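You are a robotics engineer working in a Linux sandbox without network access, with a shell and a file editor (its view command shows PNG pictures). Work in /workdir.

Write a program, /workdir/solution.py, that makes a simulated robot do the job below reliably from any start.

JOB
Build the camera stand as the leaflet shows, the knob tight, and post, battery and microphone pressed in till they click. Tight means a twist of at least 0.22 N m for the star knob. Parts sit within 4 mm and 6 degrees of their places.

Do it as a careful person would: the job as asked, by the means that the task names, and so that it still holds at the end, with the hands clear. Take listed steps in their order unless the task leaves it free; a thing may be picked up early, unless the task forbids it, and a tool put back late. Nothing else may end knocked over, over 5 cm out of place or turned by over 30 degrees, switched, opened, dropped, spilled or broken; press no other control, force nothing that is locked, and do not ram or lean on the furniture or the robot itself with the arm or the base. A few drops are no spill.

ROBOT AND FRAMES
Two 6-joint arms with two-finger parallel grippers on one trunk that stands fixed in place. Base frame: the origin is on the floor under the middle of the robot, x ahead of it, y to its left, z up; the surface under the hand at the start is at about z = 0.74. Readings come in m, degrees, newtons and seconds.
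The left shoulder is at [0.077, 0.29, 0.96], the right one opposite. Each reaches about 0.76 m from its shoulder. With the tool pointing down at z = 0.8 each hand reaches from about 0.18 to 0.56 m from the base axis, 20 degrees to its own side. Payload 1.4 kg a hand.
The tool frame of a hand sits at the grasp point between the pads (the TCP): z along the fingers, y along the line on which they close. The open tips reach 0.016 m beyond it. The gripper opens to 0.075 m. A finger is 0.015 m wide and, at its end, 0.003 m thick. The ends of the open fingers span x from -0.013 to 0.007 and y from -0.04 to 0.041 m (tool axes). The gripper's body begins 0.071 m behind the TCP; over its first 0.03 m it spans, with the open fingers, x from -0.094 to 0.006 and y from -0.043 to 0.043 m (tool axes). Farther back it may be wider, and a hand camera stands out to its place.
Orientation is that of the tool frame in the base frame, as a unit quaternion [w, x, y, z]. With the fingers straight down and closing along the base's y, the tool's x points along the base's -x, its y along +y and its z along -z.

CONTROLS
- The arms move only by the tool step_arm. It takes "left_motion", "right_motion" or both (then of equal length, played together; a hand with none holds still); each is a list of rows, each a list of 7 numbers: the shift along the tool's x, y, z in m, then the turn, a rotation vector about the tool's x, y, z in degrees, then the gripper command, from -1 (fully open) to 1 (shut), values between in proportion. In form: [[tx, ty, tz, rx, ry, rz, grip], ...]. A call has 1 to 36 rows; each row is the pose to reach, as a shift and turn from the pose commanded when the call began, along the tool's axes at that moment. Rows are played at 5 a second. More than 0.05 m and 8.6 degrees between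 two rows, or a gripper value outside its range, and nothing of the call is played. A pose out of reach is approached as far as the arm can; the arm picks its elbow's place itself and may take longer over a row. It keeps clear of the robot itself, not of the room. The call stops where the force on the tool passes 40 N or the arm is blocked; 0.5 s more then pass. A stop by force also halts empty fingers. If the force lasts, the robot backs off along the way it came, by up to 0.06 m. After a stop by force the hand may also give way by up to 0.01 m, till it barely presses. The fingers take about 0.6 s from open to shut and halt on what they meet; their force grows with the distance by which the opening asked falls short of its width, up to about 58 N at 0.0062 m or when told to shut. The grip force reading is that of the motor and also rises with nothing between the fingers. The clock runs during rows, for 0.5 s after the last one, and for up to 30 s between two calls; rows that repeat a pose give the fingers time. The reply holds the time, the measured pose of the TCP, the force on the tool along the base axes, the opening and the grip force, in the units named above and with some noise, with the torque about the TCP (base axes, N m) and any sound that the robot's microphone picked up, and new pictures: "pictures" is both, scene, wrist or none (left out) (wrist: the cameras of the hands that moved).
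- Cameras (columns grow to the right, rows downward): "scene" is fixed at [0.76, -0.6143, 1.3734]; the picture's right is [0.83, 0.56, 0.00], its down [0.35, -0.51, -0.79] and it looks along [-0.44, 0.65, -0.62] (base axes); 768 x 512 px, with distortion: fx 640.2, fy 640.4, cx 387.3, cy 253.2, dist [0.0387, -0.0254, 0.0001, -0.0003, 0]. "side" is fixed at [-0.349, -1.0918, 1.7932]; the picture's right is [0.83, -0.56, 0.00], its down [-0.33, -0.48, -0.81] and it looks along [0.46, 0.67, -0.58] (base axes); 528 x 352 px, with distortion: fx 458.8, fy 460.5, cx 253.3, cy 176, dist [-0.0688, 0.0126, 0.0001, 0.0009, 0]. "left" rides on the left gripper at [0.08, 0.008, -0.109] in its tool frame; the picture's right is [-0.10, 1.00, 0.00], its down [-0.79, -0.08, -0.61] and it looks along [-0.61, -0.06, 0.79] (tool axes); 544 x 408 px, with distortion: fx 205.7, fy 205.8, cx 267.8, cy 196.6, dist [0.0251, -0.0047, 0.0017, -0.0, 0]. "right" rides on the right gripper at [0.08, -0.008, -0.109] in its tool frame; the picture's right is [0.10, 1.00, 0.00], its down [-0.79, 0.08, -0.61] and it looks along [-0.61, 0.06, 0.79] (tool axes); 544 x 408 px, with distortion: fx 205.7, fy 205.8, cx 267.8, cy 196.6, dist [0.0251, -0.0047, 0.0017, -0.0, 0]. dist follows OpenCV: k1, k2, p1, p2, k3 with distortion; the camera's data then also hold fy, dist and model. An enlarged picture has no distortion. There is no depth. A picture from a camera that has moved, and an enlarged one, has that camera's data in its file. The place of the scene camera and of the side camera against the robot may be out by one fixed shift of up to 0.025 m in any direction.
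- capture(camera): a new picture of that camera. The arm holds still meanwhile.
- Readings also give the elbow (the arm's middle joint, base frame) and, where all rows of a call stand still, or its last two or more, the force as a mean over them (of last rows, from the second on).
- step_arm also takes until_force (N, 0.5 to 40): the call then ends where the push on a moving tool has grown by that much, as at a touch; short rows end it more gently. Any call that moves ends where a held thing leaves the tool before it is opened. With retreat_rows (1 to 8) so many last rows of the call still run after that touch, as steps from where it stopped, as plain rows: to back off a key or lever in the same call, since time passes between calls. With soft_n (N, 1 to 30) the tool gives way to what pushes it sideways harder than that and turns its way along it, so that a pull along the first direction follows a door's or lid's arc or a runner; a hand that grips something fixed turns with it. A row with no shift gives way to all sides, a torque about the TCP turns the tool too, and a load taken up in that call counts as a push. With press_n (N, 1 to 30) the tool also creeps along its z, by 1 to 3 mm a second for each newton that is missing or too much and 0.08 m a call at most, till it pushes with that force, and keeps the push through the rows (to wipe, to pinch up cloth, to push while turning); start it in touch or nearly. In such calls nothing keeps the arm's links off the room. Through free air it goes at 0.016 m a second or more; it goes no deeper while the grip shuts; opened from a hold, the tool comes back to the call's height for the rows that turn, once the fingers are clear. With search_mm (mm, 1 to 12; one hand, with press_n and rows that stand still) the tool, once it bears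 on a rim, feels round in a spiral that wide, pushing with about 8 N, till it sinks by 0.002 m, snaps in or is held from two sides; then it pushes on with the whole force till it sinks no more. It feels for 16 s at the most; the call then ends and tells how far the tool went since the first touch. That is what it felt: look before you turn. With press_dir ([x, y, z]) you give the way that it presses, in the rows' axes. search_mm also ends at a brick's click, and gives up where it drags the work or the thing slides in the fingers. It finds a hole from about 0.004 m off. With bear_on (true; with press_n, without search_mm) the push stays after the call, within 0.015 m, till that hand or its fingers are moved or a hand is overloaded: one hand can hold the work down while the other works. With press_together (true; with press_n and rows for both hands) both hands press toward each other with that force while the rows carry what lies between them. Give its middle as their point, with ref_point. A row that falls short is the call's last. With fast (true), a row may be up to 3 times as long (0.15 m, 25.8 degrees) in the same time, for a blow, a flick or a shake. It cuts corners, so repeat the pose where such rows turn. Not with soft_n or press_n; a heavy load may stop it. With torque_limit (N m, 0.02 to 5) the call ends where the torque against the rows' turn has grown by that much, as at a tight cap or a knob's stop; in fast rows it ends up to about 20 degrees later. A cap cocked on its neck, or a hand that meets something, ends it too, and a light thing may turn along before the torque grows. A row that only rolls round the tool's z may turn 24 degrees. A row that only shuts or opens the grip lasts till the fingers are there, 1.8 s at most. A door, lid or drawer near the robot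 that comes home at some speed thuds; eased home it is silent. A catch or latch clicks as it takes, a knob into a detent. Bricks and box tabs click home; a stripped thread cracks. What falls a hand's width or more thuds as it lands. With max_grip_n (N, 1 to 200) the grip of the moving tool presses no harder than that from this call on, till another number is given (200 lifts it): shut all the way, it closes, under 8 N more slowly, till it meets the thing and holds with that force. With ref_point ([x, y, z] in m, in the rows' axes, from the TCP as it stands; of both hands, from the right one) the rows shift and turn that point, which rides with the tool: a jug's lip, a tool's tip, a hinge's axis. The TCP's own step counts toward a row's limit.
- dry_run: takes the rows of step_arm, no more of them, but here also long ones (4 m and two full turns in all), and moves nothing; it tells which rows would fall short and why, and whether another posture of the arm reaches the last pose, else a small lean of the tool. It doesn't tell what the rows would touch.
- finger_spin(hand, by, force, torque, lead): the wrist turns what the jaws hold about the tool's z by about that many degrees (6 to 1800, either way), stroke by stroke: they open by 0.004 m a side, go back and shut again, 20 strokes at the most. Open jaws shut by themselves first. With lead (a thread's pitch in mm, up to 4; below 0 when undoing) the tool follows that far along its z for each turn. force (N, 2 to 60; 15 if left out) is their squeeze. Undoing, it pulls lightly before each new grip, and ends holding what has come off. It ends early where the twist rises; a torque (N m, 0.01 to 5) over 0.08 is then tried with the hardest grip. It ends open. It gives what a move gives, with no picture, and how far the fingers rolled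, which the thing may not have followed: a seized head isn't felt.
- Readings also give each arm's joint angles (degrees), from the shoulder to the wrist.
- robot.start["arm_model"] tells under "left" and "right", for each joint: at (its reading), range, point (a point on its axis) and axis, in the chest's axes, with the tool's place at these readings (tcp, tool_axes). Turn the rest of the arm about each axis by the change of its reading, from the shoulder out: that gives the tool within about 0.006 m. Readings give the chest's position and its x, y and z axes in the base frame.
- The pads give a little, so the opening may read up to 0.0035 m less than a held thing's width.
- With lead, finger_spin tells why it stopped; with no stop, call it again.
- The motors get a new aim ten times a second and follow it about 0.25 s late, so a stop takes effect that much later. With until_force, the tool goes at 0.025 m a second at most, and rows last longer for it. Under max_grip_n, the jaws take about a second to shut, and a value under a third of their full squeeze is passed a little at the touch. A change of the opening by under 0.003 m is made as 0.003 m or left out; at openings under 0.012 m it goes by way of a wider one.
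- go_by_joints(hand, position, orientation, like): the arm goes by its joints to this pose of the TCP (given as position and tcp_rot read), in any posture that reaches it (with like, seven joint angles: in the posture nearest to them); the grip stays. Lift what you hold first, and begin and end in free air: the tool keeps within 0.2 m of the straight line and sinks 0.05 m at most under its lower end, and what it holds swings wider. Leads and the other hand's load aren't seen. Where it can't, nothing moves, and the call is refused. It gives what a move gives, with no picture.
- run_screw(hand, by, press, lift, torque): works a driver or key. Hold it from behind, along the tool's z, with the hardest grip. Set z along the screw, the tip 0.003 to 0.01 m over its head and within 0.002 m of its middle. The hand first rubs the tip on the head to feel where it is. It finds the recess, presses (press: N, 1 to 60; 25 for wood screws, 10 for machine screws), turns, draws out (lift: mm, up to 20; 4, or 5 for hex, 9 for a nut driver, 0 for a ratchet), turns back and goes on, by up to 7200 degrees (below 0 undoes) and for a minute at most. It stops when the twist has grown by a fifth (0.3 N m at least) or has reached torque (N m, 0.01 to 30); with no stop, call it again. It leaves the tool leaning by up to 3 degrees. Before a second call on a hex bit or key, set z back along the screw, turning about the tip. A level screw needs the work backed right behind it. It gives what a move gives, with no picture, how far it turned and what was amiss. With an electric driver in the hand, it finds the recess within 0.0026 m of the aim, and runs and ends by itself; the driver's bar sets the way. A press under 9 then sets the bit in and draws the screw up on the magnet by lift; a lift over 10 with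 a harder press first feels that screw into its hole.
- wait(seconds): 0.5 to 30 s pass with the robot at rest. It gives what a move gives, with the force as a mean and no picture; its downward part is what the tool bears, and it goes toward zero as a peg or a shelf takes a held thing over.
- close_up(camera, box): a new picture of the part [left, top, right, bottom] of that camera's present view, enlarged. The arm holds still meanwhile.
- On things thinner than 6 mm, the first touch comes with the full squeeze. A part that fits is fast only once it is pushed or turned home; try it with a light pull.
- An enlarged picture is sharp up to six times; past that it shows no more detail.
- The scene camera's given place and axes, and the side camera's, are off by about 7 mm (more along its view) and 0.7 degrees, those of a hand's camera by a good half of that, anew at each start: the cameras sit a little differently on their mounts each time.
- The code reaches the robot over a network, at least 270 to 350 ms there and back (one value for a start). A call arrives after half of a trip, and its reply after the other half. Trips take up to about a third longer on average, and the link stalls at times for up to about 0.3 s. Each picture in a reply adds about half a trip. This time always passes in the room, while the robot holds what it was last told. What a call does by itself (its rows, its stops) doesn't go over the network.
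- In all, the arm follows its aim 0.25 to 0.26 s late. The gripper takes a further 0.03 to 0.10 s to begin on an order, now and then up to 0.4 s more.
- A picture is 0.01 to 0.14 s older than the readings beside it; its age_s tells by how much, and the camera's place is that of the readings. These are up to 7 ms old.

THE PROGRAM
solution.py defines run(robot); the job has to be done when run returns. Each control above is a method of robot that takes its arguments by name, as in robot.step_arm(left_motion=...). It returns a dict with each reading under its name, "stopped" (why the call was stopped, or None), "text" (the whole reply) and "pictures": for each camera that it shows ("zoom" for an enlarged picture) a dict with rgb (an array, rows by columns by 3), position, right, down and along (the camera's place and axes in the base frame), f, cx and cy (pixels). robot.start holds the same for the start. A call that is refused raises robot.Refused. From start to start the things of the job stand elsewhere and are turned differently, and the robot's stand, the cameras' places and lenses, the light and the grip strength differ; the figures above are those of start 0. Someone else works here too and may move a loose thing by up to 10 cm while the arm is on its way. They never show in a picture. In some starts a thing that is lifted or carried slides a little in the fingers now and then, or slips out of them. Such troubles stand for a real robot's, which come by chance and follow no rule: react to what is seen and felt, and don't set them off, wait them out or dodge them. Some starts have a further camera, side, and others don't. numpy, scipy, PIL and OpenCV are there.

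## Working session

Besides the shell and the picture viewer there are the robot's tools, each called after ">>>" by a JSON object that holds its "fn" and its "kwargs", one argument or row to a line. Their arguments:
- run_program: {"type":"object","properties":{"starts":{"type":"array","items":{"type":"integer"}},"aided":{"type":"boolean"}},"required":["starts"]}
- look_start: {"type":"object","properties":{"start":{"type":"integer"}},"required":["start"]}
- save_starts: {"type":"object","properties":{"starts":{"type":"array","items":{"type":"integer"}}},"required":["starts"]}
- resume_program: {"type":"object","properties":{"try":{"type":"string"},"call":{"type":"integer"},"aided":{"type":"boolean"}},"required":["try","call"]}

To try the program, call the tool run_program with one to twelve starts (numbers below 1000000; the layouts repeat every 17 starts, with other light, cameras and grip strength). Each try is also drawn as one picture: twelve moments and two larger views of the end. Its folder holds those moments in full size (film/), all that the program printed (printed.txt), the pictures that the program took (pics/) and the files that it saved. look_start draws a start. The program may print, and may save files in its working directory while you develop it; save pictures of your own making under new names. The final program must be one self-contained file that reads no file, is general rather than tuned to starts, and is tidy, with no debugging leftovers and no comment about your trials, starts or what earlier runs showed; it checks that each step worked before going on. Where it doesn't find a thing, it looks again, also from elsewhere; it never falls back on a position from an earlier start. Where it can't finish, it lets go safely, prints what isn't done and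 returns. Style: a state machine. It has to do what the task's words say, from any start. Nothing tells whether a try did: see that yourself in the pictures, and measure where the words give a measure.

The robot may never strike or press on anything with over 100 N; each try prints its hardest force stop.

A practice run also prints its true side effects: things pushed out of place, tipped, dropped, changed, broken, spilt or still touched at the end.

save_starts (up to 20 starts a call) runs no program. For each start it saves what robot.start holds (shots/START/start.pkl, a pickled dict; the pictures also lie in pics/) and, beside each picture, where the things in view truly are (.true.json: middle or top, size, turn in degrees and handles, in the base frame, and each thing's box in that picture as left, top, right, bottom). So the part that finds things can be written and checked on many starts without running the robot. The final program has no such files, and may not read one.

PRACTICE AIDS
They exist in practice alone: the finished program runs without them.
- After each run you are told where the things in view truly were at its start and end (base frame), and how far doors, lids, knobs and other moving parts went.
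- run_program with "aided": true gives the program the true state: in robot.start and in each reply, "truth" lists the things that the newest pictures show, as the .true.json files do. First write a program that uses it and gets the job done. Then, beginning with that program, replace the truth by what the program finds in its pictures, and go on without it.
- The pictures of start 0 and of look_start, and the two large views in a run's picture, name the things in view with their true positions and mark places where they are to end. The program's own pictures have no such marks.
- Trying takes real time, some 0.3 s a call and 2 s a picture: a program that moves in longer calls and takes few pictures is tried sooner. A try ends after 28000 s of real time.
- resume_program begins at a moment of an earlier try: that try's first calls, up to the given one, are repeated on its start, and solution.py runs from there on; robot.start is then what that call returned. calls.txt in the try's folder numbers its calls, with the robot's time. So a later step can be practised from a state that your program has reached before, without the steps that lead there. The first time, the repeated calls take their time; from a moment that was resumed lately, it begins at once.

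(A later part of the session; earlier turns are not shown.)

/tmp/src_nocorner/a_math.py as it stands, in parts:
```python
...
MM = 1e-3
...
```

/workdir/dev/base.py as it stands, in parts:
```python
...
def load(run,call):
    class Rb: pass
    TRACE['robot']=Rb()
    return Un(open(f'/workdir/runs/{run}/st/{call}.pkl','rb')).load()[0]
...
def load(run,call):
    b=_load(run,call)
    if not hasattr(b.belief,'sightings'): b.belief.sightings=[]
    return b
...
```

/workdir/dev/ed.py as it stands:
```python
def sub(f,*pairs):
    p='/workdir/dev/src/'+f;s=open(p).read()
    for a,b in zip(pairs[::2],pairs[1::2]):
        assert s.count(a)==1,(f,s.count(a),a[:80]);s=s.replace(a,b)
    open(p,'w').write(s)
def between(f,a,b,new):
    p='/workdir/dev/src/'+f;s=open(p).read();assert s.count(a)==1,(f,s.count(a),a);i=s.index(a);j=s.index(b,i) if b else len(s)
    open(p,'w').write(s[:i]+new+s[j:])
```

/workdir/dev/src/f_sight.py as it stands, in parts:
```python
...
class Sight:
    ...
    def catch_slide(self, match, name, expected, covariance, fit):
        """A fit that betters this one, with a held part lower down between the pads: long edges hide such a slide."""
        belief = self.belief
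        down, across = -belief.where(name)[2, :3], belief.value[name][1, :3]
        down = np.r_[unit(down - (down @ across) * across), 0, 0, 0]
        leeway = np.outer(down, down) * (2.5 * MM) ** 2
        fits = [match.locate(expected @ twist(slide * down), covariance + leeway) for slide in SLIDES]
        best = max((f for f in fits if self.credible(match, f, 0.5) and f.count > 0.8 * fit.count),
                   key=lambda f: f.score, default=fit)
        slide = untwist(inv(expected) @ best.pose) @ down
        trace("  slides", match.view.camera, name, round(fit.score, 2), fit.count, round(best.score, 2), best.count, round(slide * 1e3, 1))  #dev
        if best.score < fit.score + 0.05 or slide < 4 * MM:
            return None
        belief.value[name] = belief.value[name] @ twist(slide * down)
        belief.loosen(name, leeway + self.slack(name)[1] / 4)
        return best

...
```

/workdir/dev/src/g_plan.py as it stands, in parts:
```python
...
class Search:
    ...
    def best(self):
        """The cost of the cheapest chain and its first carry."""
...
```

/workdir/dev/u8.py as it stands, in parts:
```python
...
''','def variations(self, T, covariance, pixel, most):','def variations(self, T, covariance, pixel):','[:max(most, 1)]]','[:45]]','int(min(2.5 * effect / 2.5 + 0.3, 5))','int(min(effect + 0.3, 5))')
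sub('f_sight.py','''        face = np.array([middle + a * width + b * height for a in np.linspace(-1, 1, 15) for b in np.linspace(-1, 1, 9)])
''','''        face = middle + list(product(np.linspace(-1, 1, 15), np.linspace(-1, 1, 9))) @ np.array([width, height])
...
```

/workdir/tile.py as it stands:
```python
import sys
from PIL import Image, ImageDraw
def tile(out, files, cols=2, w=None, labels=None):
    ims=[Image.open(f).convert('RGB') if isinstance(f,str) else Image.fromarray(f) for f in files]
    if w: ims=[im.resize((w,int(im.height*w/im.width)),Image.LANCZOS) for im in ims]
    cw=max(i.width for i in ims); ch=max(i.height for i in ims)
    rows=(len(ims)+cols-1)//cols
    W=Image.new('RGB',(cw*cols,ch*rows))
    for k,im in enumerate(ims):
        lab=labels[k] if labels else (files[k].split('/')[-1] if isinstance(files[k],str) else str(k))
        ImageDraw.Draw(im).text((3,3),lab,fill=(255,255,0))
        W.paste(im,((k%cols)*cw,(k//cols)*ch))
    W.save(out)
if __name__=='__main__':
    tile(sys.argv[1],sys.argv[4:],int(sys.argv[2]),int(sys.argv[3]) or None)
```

```bash
cd /workdir/dev; cat > e1.py <<'E'
from ed import *
sub('f_sight.py','if best.score < fit.score + 0.05 or slide < 4 * MM:','if best.score < fit.score + (0.05 if name == "post" else 0.12) or slide < 4 * MM:')
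E
PYTHONPATH=. python3 e1.py; awk '$1>=172 && $1<=214' ../runs/036_start129/log.txt | cut -c1-170 | head -60; awk '$1>=335' ../runs/036_start129/log.txt | grep -v -E "guesses|  fit " | cut -c1-200
```

```text
172 == carry post call 93
172   fit 71 left post OK  s0.49 n197 seen0.60 sur0.4 tint1.00 c0.00 [0.  0.1 0. ] [ 0.  0. -0.] 
172   fit 72 scene post OK  s0.60 n181 seen0.47 sur0.3 tint0.91 c0.00 [ 0.1 -0.1  0.2] [ 0.  -0.   0.1] 
172   carry True k=0 [376. -14. 914.] plate 5 block 37 [310. 299. 882.] table 14 wall 32
172 plan post 0 True ('left', 3.21, 0.016, [0.0, -1.0, 128.0], 'skew', 0, 'tilt', 4, [0.31, 0.3])
172 route left 1.0 60 2 True 
188 == set_down post call 98
188   fit 73 left post OK  s0.44 n197 seen0.60 sur0.4 tint1.00 c0.00 [ 0.  -0.1  0. ] [ 0.  0. -0.] 
188   shifted post post
188   fit 74 scene post OK  s0.57 n321 seen0.83 sur3.9 tint0.61 c0.00 [  2.6  -9.6 -13.6] [-2.8 -0.7  0. ] 
201   fit 75 scene block OK  s0.77 n301 seen1.00 sur1.3 tint1.00 c0.00 [-0.   0.3  0.3] [ 0. -0. -0.] 
201   fit 76 scene plate OK  s0.70 n829 seen1.00 sur1.0 tint0.71 c0.00 [-0.2  0.1  0. ] [-0. -0. -0.] 
201   fit 76 scene block OK  s0.68 n301 seen1.00 sur0.4 tint0.99 c0.00 [-0.1  0.  -0.1] [ 0.  0. -0.] 
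201   fit 77 scene post BAD s0.13 n331 seen0.85 sur1.2 tint0.89 c0.00 [ 3.2  1.9 -0. ] [-0.7  1.2  4.5] 
201   fit 78 scene post BAD s0.07 n335 seen0.87 sur3.0 tint0.91 c0.00 [-7.8  7.   1.4] [-3.9 -3.  -2. ] 
201 guesses scene post 0.0 [(0.68, [220.0, 100.0]), (0.51, [220.0, 124.0]), (0.5, [332.0, 416.0]), (0.5, [299.0, 416.0])]
201 guesses scene post 0.012 [(0.0, [51.0, -505.0]), (0.0, [51.0, -505.0]), (0.0, [51.0, -505.0]), (0.0, [51.0, -505.0])]
201   fit 76 scene post BAD s0.12 n328 seen0.85 sur2.7 tint0.95 c0.00 [ 5.9 15.5  2. ] [-10.   -6.4  -7.4] judge
201   fit 76 scene post BAD s0.28 n318 seen0.98 sur2.2 tint0.81 c0.00 [-2.  -0.4 -1.1] [-6.5 13.8  0.2] judge
201   fit 76 scene post BAD s0.30 n301 seen0.93 sur2.4 tint0.95 c0.00 [-3.1 -4.8 -2.1] [-5.8 15.1 -0.3] judge
201   fit 76 scene post BAD s0.23 n383 seen1.00 sur0.4 tint0.99 c0.00 [-2.3  0.1  0.1] [ 1.9 -0.   0.4] judge
201   fit 76 scene post BAD s0.26 n385 seen1.00 sur2.8 tint0.99 c0.00 [-8.1 14.5  6.8] [-4.8  0.5 -3.5] judge
201   fit 79 scene post BAD s0.13 n349 seen0.89 sur4.3 tint0.95 c0.00 [ 9.9 14.7  0.7] [-18.5 -10.4  10.4] judge
201   fit 80 scene post BAD s0.15 n318 seen0.98 sur1.1 tint0.97 c0.00 [-1.9 -0.2 -1.2] [-4.4  6.5 -0.1] judge
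201 route left 1.0 60 1 False 
214   fit 81 scene plate OK  s0.72 n829 seen1.00 sur0.8 tint0.71 c0.00 [-0.3  0.1  0. ] [-0. -0. -0.] 
214   fit 81 scene block OK  s0.70 n301 seen1.00 sur0.4 tint0.98 c0.00 [-0.1  0.1 -0.1] [ 0.  0. -0.] 
214   fit 82 right plate OK  s0.61 n790 seen0.97 sur0.4 tint0.76 c0.00 [-0.2  0.3 -0.2] [-0. -0.  0.] 
214   fit 82 right block OK  s0.64 n315 seen1.00 sur0.5 tint1.00 c0.00 [-0.3  0.1 -0.1] [-0.   0.1  0.1] 
214   fit 83 left plate OK  s0.61 n821 seen1.00 sur0.5 tint0.87 c0.00 [ 0.3 -0.9  0.4] [-0.  -0.1 -0.1] 
214   fit 83 left block OK  s0.64 n318 seen1.00 sur0.2 tint0.90 c0.00 [ 0.  -0.2 -0.2] [-0.  0.  0.] 
214   fit 84 side plate OK  s0.64 n805 seen1.00 sur0.3 tint0.75 c0.00 [0.  0.2 0.5] [ 0.  -0.1  0. ] 
214   fit 84 side block OK  s0.57 n318 seen1.00 sur0.5 tint1.00 c0.00 [ 0.5 -0.1 -1.9] [-0.  0.  0.] 
214   fit 85 scene post BAD s0.13 n330 seen0.85 sur1.4 tint0.91 c0.00 [ 4.8 -0.7 -0.2] [0.4 1.5 1.2] 
214   fit 86 scene post BAD s0.06 n333 seen0.86 sur3.1 tint0.91 c0.00 [-7.3  7.7  1.1] [-4.  -3.3 -5.6] 
214 guesses scene post 0.0 [(0.68, [220.0, 100.0]), (0.52, [332.0, 416.0]), (0.51, [296.0, 416.0]), (0.51, [222.0, 379.0])]
214 guesses scene post 0.012 [(0.0, [51.0, -505.0]), (0.0, [51.0, -505.0]), (0.0, [51.0, -505.0]), (0.0, [51.0, -505.0])]
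214   fit 81 scene post BAD s0.10 n335 seen0.86 sur2.9 tint0.97 c0.00 [ 9.1 12.8  1.1] [-14.1   6.5   8. ] judge
214   fit 81 scene post BAD s0.25 n320 seen0.95 sur1.9 tint0.93 c0.00 [ 0.3 -0.5  2. ] [ 4.5 11.5 -5.6] judge
214   fit 81 scene post BAD s0.25 n383 seen1.00 sur0.4 tint1.00 c0.00 [-1.5  0.5 -0.1] [2.2 0.1 0.7] judge
214   fit 81 scene post BAD s0.22 n382 seen1.00 sur2.6 tint0.99 c0.00 [-2.9 16.7  4.4] [ 2.2  1.9 -1.6] judge
214   fit 81 scene post BAD s0.26 n329 seen0.85 sur2.9 tint0.94 c0.00 [ -3.6 -10.1  -2.2] [-3.  15.6  6.5] judge
214   fit 87 scene post BAD s0.10 n295 seen0.89 sur2.5 tint0.99 c0.00 [13.6  8.3  1.8] [ 1.1 -0.9 14.2] judge
214   fit 88 scene post BAD s0.15 n316 seen0.98 sur1.4 tint0.97 c0.00 [-1.2  0.1 -0.8] [-6.6  6.4  1.3] judge
214   fit 89 left post BAD s0.12 n328 seen0.85 sur1.3 tint0.89 c0.00 [ 0.1 -3.3  1.2] [ 1.2 -0.6  0.1] 
214   fit 90 left post BAD s0.09 n327 seen0.85 sur1.8 tint0.89 c0.00 [4.6 1.6 0.8] [-0.1  1.9 -6.3] 
214 guesses left post 0.0 [(0.46, [336.0, 411.0]), (0.41, [312.0, 414.0]), (0.4, [318.0, 299.0]), (0.39, [297.0, 445.0])]
214 guesses left post 0.012 [(0.0, [190.0, -501.0]), (0.0, [190.0, -501.0]), (0.0, [190.0, -501.0]), (0.0, [190.0, -501.0])]
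214   fit 83 left post BAD s0.24 n361 seen0.94 sur4.0 tint0.91 c0.00 [ 6.4 -1.5  2.9] [-3.8 21.9  4. ] judge
214   fit 83 left post BAD s0.24 n215 seen0.64 sur3.7 tint0.98 c0.00 [ 4.7 17.9  7.2] [ -2.2  -3.9 -14.2] judge
214   fit 83 left post BAD s0.24 n175 seen0.52 sur3.3 tint0.95 c0.00 [ 5.6 15.8  4.9] [  0.3  -0.6 -13.3] judge
214   fit 83 left post OK  s0.51 n162 seen0.74 sur2.5 tint1.00 c0.00 [-7.  -1.1 -3.1] [ 0.1 16.4 -3.4] judge
214   fit 83 left post BAD s0.42 n135 seen0.41 sur3.2 tint0.94 c0.00 [ 0.5  1.4 -1. ] [21.4  2.7  5.4] judge
214   fit 91 left post BAD s0.37 n235 seen0.72 sur1.7 tint0.99 c0.00 [-5.1 -0.2  5. ] [ 1.2  4.  -1.7] judge
214   fit 92 left post BAD s0.14 n325 seen0.84 sur2.8 tint0.96 c0.00 [ 9.9 -6.4 -0. ] [ -5.5  14.7 -12.2] judge
214   fit 93 right post BAD s0.06 n321 seen0.84 sur2.3 tint0.91 c0.00 [-1.  -6.4 -1.8] [4.2 0.  1. ] 
214   fit 94 right post BAD s0.06 n323 seen0.84 sur2.4 tint0.91 c0.00 [-0.8 -2.3 -0.7] [-0.  -1.7  9.9] 
214 guesses right post 0.0 [(0.39, [507.0, 401.0]), (0.38, [348.0, 392.0]), (0.38, [315.0, 384.0]), (0.37, [392.0, 392.0])]
214 guesses right post 0.012 [(0.0, [190.0, -501.0]), (0.0, [190.0, -501.0]), (0.0, [190.0, -501.0]), (0.0, [190.0, -501.0])]
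214   fit 82 right post BAD s0.11 n314 seen0.82 sur2.9 tint1.00 c0.00 [-16.4   3.1  -7.2] [-13.7  -3.8   1.4] judge
335 verdicts post 0.75 [True] up [ 1. -0.  0.]
335 == next_step post call 186
335 == look_ahead post call 187
335 == choose post call 187
335   carry True k=1 [315. 335. 771.] slope 14 table 15 [383. -29. 868.] plate 9 block 45
335 plan post 0 False ('left', 3.4, 0.024, [4.0, 0.0, 78.0], 'skew', 0, 'tilt', 22, None)
335 == approach post call 187
346 route left 1.0 60 2 False 
351     mv l 21 [342.3 302.8 820. ] lead [-13.51   6.92   1.35   0.04  -1.     2.64] F [-2.1 -3.5  1.9] w38.6 the left forearm leant on something, up to 44 N stopped in row 19 (left hand): the arm was
354 !! MISHAP stopped in row 19 (left hand): the arm was blocked (forearm on something outside); the commanded pose is now the measured one
354 == recover post call 191
357     mv l 7 [319.6 299.3 860.1] lead [-2.51 -2.1  -1.87 -2.72  0.03 -0.09] F [ 1.  -4.8 -4.6] w38.6 the left forearm leant on something, up to 15 N
357 == next_step post call 193
357 == look_ahead post call 194
357 == choose post call 194
357   carry True k=0 [317. 381. 776.] slope 8 table 16 [349. 233. 774.] table 14 plate 50
357 plan post 0 False ('left', 5.85, 0.016, [8.0, 0.0, 124.0], 'skew', 0, 'tilt', 0, [0.26, 0.15])
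357 == approach post call 194
365     mv l 2 [319.5 299.2 860.5] lead [-2.52 -2.01 -1.86 -2.8   0.03 -0.09] F [ 1.4 -4.4 -3.6] w30.6 the left forearm leant on something, up to 11 N
365 route left 1.0 60 1 False 
368     mv l 9 [330.8 354.4 812.2] lead [-6.75 -0.55  0.66  0.79  0.1   0.04] F [  8.1 -11.2  -0.6] w30.6 the left forearm leant on something, up to 26 N
372     mv l 8 [340.  355.5 802.2] lead [-7.    3.53  0.79  1.05  0.54 -0.37] F [  0.3 -16.6   7. ] w30.6 the left forearm leant on something, up to 27 N
375     mv l 24 [345.3 352.4 794.3] lead [-7.53  6.47  1.13 -1.55  1.21 -0.5 ] F [ 0.1 -2.3 -1.6] w30.6 the left forearm leant on something, up to 26 N stopped in row 9 (left hand): the arm was blocke
378 !! MISHAP stopped in row 9 (left hand): the arm was blocked; the commanded pose is now the measured one
378 == recover post call 204
382 == next_step post call 206
382 == look_ahead post call 207
382 == choose post call 207
382   carry True k=0 [315. 383. 776.] table 16 wall 27 [311. 216. 774.] table 14 knob 44
382 plan post 0 False ('left', 5.98, 0.016, [8.0, -0.0, 126.0], 'skew', 0, 'tilt', 0, [0.38, 0.32])
382 == approach post call 207
390 route left 1.0 60 2 False 
397     mv l 7 [220.6 359.  838.3] lead [ -2.15   3.3    0.27 -17.98  -1.28 -45.84] F [-0.3 -1.5 -0.4] w30.6 stopped in row 3 (left hand): the force on the tool passed its limit at 48 N (the readings 
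399 !! MISHAP stopped in row 3 (left hand): the force on the tool passed its limit at 48 N (the readings are from after the stop); the commanded pose is now the measured one
399 == recover post call 212
403 == next_step post call 214
403 == look_ahead post call 215
403 == choose post call 215
403   carry True k=0 [315. 378. 775.] table 16 knob 32 [347. 231. 773.] table 14 plate 50
403 plan post 0 False ('left', 6.02, 0.016, [7.0, 0.0, 122.0], 'skew', 0, 'tilt', 15, [0.26, 0.15])
403 == approach post call 215
411 route left 1.0 60 2 False 
426 pick miss [ 6.91  1.76 -2.16] [-0.14  1.48 -0.02]
431 pick miss [ 7.6   2.93 -1.78] [-0.3   1.65  0.21]
436 pick miss [ 7.51  3.38 -1.77] [-0.39  1.65  0.1 ]
436 !! MISHAP the hand does not get to the post
436 == recover post call 228
440 == next_step post call 230
440 == look_ahead post call 231
440 == choose post call 231
440   carry True k=0 [314. 335. 776.] table 16 knob 32 [316. 201. 774.] table 14 plate 50
440 plan post 0 False ('left', 6.07, 0.024, [8.0, 0.0, 79.0], 'skew', 0, 'tilt', 0, [0.26, 0.15])
440 == approach post call 231
448 route left 1.0 60 2 False 
460 pick miss [0.01 0.09 0.38] [ 0.04 -0.19 -0.17]
460 == grasp post call 240
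462 grasped 0.0236 0.024
464 == carry post call 242
464   carry True k=0 [312. 335. 775.] table 14 knob 32 [317. 202. 775.] table 14 plate 50
464 plan post 0 False ('left', 5.66, 0.024, [9.0, -0.0, 80.0], 'skew', 0, 'tilt', 0, [0.26, 0.15])
464 route left 1.0 60 2 True 
470     mv l 14 [328.5 295.  832.3] lead [ 21.31  12.76   0.01 -11.58  -0.5   -9.88] F [ 1.4  1.  -1.1] w0.0 stopped in row 5 (left hand): the held thing left the tool; the commanded pose is now the m
472 !! MISHAP stopped in row 5 (left hand): the held thing left the tool; the commanded pose is now the measured one
472 == recover post call 247
474 == retrieve post call 248
478 verdicts post 0.84 [True] up [ 1.   -0.02 -0.01]
478 == next_step post call 257
478 == look_ahead post call 258
478 == choose post call 258
478   carry True k=0 [317. 333. 772.] table 12 knob 31 [316. 201. 774.] table 14 plate 50
478 plan post 0 False ('left', 6.15, 0.024, [8.0, 0.0, 79.0], 'skew', 0, 'tilt', 1, [0.26, 0.15])
478 == approach post call 258
496 route left 1.0 60 1 False 
507 pick miss [ 0.05 -0.11  0.38] [-0.13  0.09 -0.14]
507 == grasp post call 267
509 grasped 0.0236 0.024
511 == carry post call 269
511   carry True k=0 [317. 331. 773.] table 14 knob 33 [317. 201. 773.] table 14 plate 50
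511 plan post 0 False ('left', 5.68, 0.024, [7.0, 0.0, 79.0], 'skew', 0, 'tilt', 1, [0.26, 0.15])
511 route left 1.0 60 2 True 
518 == set_down post call 273
530 == next_step post call 281
530 == give_up post call 281
530 route left 1.0 60 1 False 
535 cpu 181 real 1214 rss 360
```

```bash
cd /workdir/dev; sed -n 1,215p src/g_plan.py; python3 - <<'E'
import pickle, numpy as np
np.set_printoptions(precision=1, suppress=True, linewidth=220)
m=pickle.load(open('/workdir/runs/036_start129/moves.pkl','rb'))
for t,side,before,q,aim,n,mass,lean,state,_,stop in m:
    if 340<t<415: print(t,side,n,state,'from',np.degrees(before),'q',np.degrees(q),'aim',np.degrees(aim))
E
cd ..; ls runs/036_start129/film; python3 tile.py view/v.png 2 768 runs/036_start129/pics/000_side.png runs/036_start129/pics/000_scene.png
```

```text
# ---------------------------------------------------------------- planning

PERCHES = {side: [joints_for(side, downward((x, -y * s, z), heading * DEG * s, tilt * DEG))
                  for x, y, z, heading, tilt in ((0.29, 0.25, 1.03, 15, 30), (0.27, 0.22, 1.15, 15, 42),
                                                 (0.27, 0.32, 1.04, 12, 28), (0.28, 0.33, 1.18, 0, 48))]
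           for side, s in SIDE.items()}
SPARE_OPENING, BACK_OFF, LIFT, HOVER = 15 * MM, 40 * MM, 14 * MM, 9 * MM
REGRASP_COST, FRAGILE, LAST_RESORT, TIGHT, INLAND = 3.0, 1.5, 20.0, 0.36, 0.08
KNOB_GRIP, KNOB_OPENING = np.array([0, 0, 20 * MM]), 52 * MM
DETOURS = ((0.09, 0.02, 0), (0, 0, 0.08), (0.14, 0.07, 0), (0.22, 0.14, 0), (0.03, 0.08, 0), (0.28, 0.2, 0))
GRIP_DEPTHS = ((3 * MM, 0.0), (8 * MM, 0.15), (11.5 * MM, 0.45), (14.5 * MM, 1.0))


def other(side):
    return "left" if side == "right" else "right"


def finger_points(opening):
    """Balls that fill both fingers, in the tool's frame."""
    one = FINGER_BALLS + [0, opening / 2, 0, 0]
    return np.vstack([one, one * [1, -1, 1, 1]])


def placed_balls(T, balls):
    return np.c_[apply(T, balls[:, :3]), balls[:, 3]]


def link_balls(joints):
    """Balls along the forearm and the wrist."""
    forearm = joints[2] + np.linspace(0, 1, 8)[:, None] * (joints[3] - joints[2])
    link = unit(joints[4] - joints[3])
    outward = unit(np.cross(link, np.cross(joints[2] - joints[1], joints[3] - joints[2])))
    return np.c_[np.vstack([forearm, (joints[3] + joints[4]) / 2, joints[4] + 0.05 * outward]), np.full(10, 0.036)]


def upper_arm_balls(joints):
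    return np.c_[joints[1] + np.linspace(0, 1, 6)[:, None] * (joints[2] - joints[1]), np.full(6, 0.045)]


def arm_balls(belief, side, q):
    """Balls that roughly fill an arm with open fingers."""
    T, joints, _ = chain(side, q + belief.joint_error(side, q))
    T, joints = belief.mounting(side) @ T, apply(belief.mounting(side), joints)
    hand = placed_balls(T, np.vstack([HAND_BALLS, finger_points(FULL_OPENING)[::9]]))
    return np.vstack([hand, link_balls(joints), upper_arm_balls(joints)])


def gap_between(a, b):
    return (np.linalg.norm(a[:, None, :3] - b[:, :3], axis=2) - a[:, 3:] - b[:, 3]).min()


def beyond(fence, points):
    """How far each point lies outside a convex outline on the table."""
    return (points[:, :2] @ fence[:, :2].T + fence[:, 2]).max(1)


def shortened(path, toward):
    """A path's postures after the first, with the corners cut as far as the straight ways have room."""
    path = [a + (b - a) * share for a, b in zip(path, path[1:]) for share in (0, 1 / 3, 2 / 3)] + path[-1:]
    short, at = [], 0
    while at < len(path) - 1:
        at = next(j for j in range(len(path) - 1, at, -1) if j == at + 1 or toward(path[at], path[j]) is path[j])
        short.append(path[at])
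    return short


def route_length(side, a, b):
    A, B = tool_pose(side, a), tool_pose(side, b)
    return norm(A[:3, 3] - B[:3, 3]) + 0.12 * norm(b - a)


class Ground:
    """The part of the table that is known to be free of other things: where the kit lay, and what was seen bare."""

    def __init__(self):
        self.corners, self.bare = np.zeros((0, 2)), np.zeros(Overhead.GRID.shape[:2], np.uint8)
        self.note_parts([])

    def cells(self, points):
        cells = np.round((points[:, :2] - Overhead.GRID[0, 0, :2]) / Overhead.CELL).astype(np.int32)
        return np.clip(cells, 0, np.array(self.bare.shape[::-1], np.int32) - 1)

    def note_parts(self, footprints):
        for points in footprints:
            outline = cv2.convexHull(self.cells(points))
            cv2.fillConvexPoly(self.bare, outline, 1)
            cv2.polylines(self.bare, [outline], True, 1, 9)
        self.corners = np.vstack([self.corners] + [points[:, :2] for points in footprints])
        self.near_edge, far = self.corners[:, 0].min(initial=0.4), self.corners[:, 0].max(initial=0.45)
        before_robot = [(x, y) for x in (0.0, min(0.5, far - 0.14)) for y in (-0.38, 0.38)]
        self.fence = ConvexHull(np.vstack([self.corners, before_robot])).equations
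        self.left_limit = max(0.42, self.corners[:, 1].max(initial=0) + 0.08)

    def free(self):
        """The cells that are bare, but for specks, and well away from all that is not."""
        return cv2.erode(cv2.dilate(self.bare, np.ones((7, 7))), np.ones((13, 13)))

    def carries(self, points, free):
        u, v = self.cells(points).T
        return points[:, 0].min() > self.near_edge and beyond(self.fence, points).max() < 0 and free[v, u].all()


class Room:
    """What one arm, with whatever it holds, has to keep clear of.

    Beyond the ground that the kit was laid out on, the arm stays above a slope, for other things stand there.
    """

    def __init__(self, belief, ground, side, seated=(), mate=None):
        self.side, self.mounting = side, belief.mounting(side)
        self.error = belief.joint_error(side, belief.joints[side])
        self.poses = {name: belief.where(name) for name in PARTS if name in belief and belief.root(name) != side}
        for name in seated:
            self.poses[name] = self.seat(name)
        self.things = {name: (PARTS[name].shape, inv(T), apply(T, PARTS[name].shape.middle))
                       for name, T in self.poses.items()}
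        self.mate = arm_balls(belief, other(side), belief.joints[other(side)] if mate is None else mate)
        self.fence, self.wall, self.edge = ground.fence, ground.left_limit, ground.near_edge

    def seat(self, name):
        return self.poses[PARTS[name].host] @ PARTS[name].seat

    def joints(self, T):
        return joints_for(self.side, inv(self.mounting) @ T) - self.error

    def tool(self, q):
        return self.mounting @ tool_pose(self.side, q + self.error)

    def strain(self, T):
        """How awkward these tool poses are; infinite out of reach."""
        q = self.joints(T)
        room, tilt = joint_room(q), np.arccos(np.clip(-T[..., 2, 2], -1, 1))
        cost = (0.35 * (tilt / (30 * DEG)) ** 2 + (np.maximum(14 * DEG - room, 0) / (12 * DEG)) ** 2
                + 0.15 * (q[..., 5] / (90 * DEG)) ** 2 + (np.maximum(q[..., 0] - 50 * DEG, 0) / (11 * DEG)) ** 2)
        return np.where(room > 2 * DEG, cost, np.inf)

    def gap_to_things(self, balls, skip=()):
        gap = 0.05
        for name, (shape, back, middle) in self.things.items():
            near = np.linalg.norm(balls[:, :3] - middle, axis=1) - balls[:, 3] < shape.radius + gap
            if name not in skip and near.any():
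                gap = min(gap, (shape.distance(apply(back, balls[near, :3])) - balls[near, 3]).min())
        return gap

    def gaps(self, q, opening, load=None, skip=()):
        """The free space round the arm and its load (points in the tool's frame): to things, and to the table."""
        T, joints, _ = chain(self.side, q + self.error)
        T, joints = self.mounting @ T, apply(self.mounting, joints)
        hand = np.vstack([finger_points(opening), HAND_BALLS + [0, 0, 0, 3 * MM]]
                         + ([] if load is None else [np.c_[load, np.zeros(len(load))]]))
        hand = placed_balls(T, hand)
        balls = np.vstack([hand, link_balls(joints)])
        _, y, z, radius = balls.T
        slope = (0.04 + 0.45 * (z - TABLE) - radius - beyond(self.fence, balls)).min()
        trunk = np.minimum(np.maximum(hand[:, 0] - 0.16, hand[:, 2] - 0.92),
                           np.hypot(hand[:, 0] - 0.05, hand[:, 1]) - 0.06) - hand[:, 3]
        arms = gap_between(np.vstack([balls[radius > 8 * MM], balls[::7]]), self.mate)
        if load is not None:
            arms = min(arms, gap_between(hand[-len(load)::3], upper_arm_balls(joints)))
        self.why = dict(slope=slope - .02, wall=self.wall - (y + radius).max(), trunk=trunk.min(), mate=arms - .035, table=(z - radius).min() - TABLE, **{n: self.gap_to_things(balls, [m for m in self.things if m != n]) for n in self.things if n not in skip}) if TRACE.get('why') else None  #dev
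        bounds = min(slope - 0.02, self.wall - (y + radius).max(), trunk.min(), arms - 0.035)
        return min(self.gap_to_things(balls, skip), bounds + 0.03 if bounds > 0 else bounds), (z - radius).min() - TABLE

    def close_quarters(self, name, tool, width, opening, rise, least=0.0):
        """The drawback of taking or leaving a part with this tool pose; infinite if something is in the way."""
        worst = 0.0
        for T, apart in ((tool, opening), (tool, width), (shift(z=rise) @ tool, width),
                         (tool @ shift(z=-BACK_OFF / 2), opening), (tool @ shift(z=-BACK_OFF), opening),
                         (shift(z=rise / 2) @ tool, width))[:5 + (rise > 2 * LIFT)]:
            q = self.joints(T)
            self.why = dict(reach=-1)  #dev
            if joint_room(q) < 1.5 * DEG:
                return np.inf
            things, table = self.gaps(q, apart, None, [name])
            if things < least + MM or table < least:
                return np.inf
            worst = max(worst, 0.8 * (1 - things / (7 * MM)), 0.3 * (1 - table / (3 * MM)))
        return worst

    def way_out(self, T, opening):
        """The tool pose backed off along the fingers till the hand is in the clear, as far as it reaches."""
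        best = T
        for back in np.arange(0.02, 0.141, 0.01):
            q = self.joints(T @ shift(z=-back))
            things, table = self.gaps(q, opening) if joint_room(q) > 1.5 * DEG else (0, 0)
            if things < MM:
                break
            best = T @ shift(z=-back)
            if back > BACK_OFF and things > 0.025 and table > 0.045:
                break
        return best

    def route(self, start, goal, opening, load=None, ease=1.0, effort=60, inland=False):
        """Postures that lead from one to another, or None; ease scales the room to spare.

        Trees of paths grow from both ends till they meet, and the path is then cut short.
        Inland, the load stays low and well over the table, or no nearer to its edge than at the ends.
        """
        side = self.side
        ends = [(self.tool(q), *self.gaps(q, opening, load)) for q in (start, goal)]
        middle = load.mean(0) if inland else np.zeros(3)
        brink = min([self.edge + INLAND] + [apply(E, middle)[0] - 0.015 for E, _, _ in ends]) if inland else -np.inf

        def roomy(q):
            T, (things, table) = self.tool(q), self.gaps(q, opening, load)
            away = [norm(T[:3, 3] - E[:3, 3]) + 0.03 * angle_of(inv(E) @ T) for E, _, _ in ends]
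            return (apply(T, middle)[0] > brink and (not inland or apply(T, middle)[2] < TABLE + 0.3)
                    and things >= min([0.025 * ease] + [gap - 1.5 * MM + 0.15 * ease * max(d - 0.03, 0)
                                                        for (_, gap, _), d in zip(ends, away)])
                    and table >= min([0.09 * ease] + [gap - 1.5 * MM + 0.35 * ease * d
                                                      for (_, _, gap), d in zip(ends, away)]))

        def toward(a, b):
346.1 left 2 approach from [ 24.9   9.8 122.2  44.3  90.5   2.3] q [ 24.9   9.8 122.2  44.3  90.5   2.3] aim [ 24.7   9.5 122.1  44.8  90.5   2.4]
351.0 left 21 approach from [ 24.9   9.8 122.2  44.3  90.5   2.3] q [-18.   22.4 123.2  39.9  73.   53. ] aim [-31.5  29.3 124.5  39.9  72.   55.6]
357.3 left 7 recover from [-17.8  22.4 123.2  39.8  72.9  52.9] q [-18.4  18.7 119.   54.8  73.3  49.7] aim [-20.9  16.6 117.1  52.1  73.3  49.6]
364.9 left 2 approach from [-18.4  18.7 119.   54.8  73.3  49.7] q [-18.4  18.6 119.   54.9  73.3  49.7] aim [-20.9  16.6 117.1  52.1  73.3  49.6]
367.7 left 9 approach from [-18.4  18.6 119.   54.9  73.3  49.7] q [-19.5  15.4 128.9  34.8  91.1  62.9] aim [-26.2  14.9 129.6  35.6  91.2  62.9]
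372.1 left 8 approach from [-19.5  15.4 128.9  34.8  91.1  62.9] q [-19.6  16.  130.6  29.   90.9  62.9] aim [-26.6  19.6 131.4  30.   91.4  62.5]
375.4 left 24 approach from [-19.6  16.  130.6  29.   90.9  62.9] q [-18.9  17.3 131.5  25.7  90.2  63.2] aim [-26.4  23.8 132.6  24.1  91.4  62.7]
381.8 left 7 recover from [-18.8  17.3 131.5  25.7  90.2  63.2] q [-18.7   8.6 128.2  37.8  90.2  63.2] aim [-19.    8.3 127.7  38.1  90.2  63. ]
389.7 left 2 approach from [-18.7   8.6 128.2  37.8  90.2  63.2] q [-18.7   8.5 128.1  37.8  90.2  63.2] aim [-19.    8.3 127.7  38.1  90.2  63. ]
395.2 left 23 approach from [-18.7   8.5 128.1  37.8  90.2  63.2] q [ -7.8   6.9 134.1  48.4  91.7 -55. ] aim [-10.    8.4 133.6  38.1  91.2 -75.1]
396.7 left 7 approach from [ -7.8   6.9 134.1  48.4  91.7 -55. ] q [ -6.2   7.1 136.1  52.3  92.7 -54.3] aim [  -8.3   10.4  136.4   34.3   91.4 -100.1]
403.1 left 7 recover from [ -6.1   7.  136.1  50.9  92.6 -56.6] q [ -5.5   2.7 127.6  63.7  92.5 -56.1] aim [ -5.5   2.5 127.1  64.   92.5 -55.9]
410.6 left 2 approach from [ -5.5   2.7 127.6  63.7  92.5 -56.1] q [ -5.5   2.7 127.5  63.7  92.5 -56.1] aim [ -5.5   2.5 127.1  64.   92.5 -55.9]
00_0s.png
01_24s.png
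02_63s.png
03_90s.png
04_121s.png
05_170s.png
06_214s.png
07_284s.png
08_343s.png
09_403s.png
10_489s.png
11_535s.png
```

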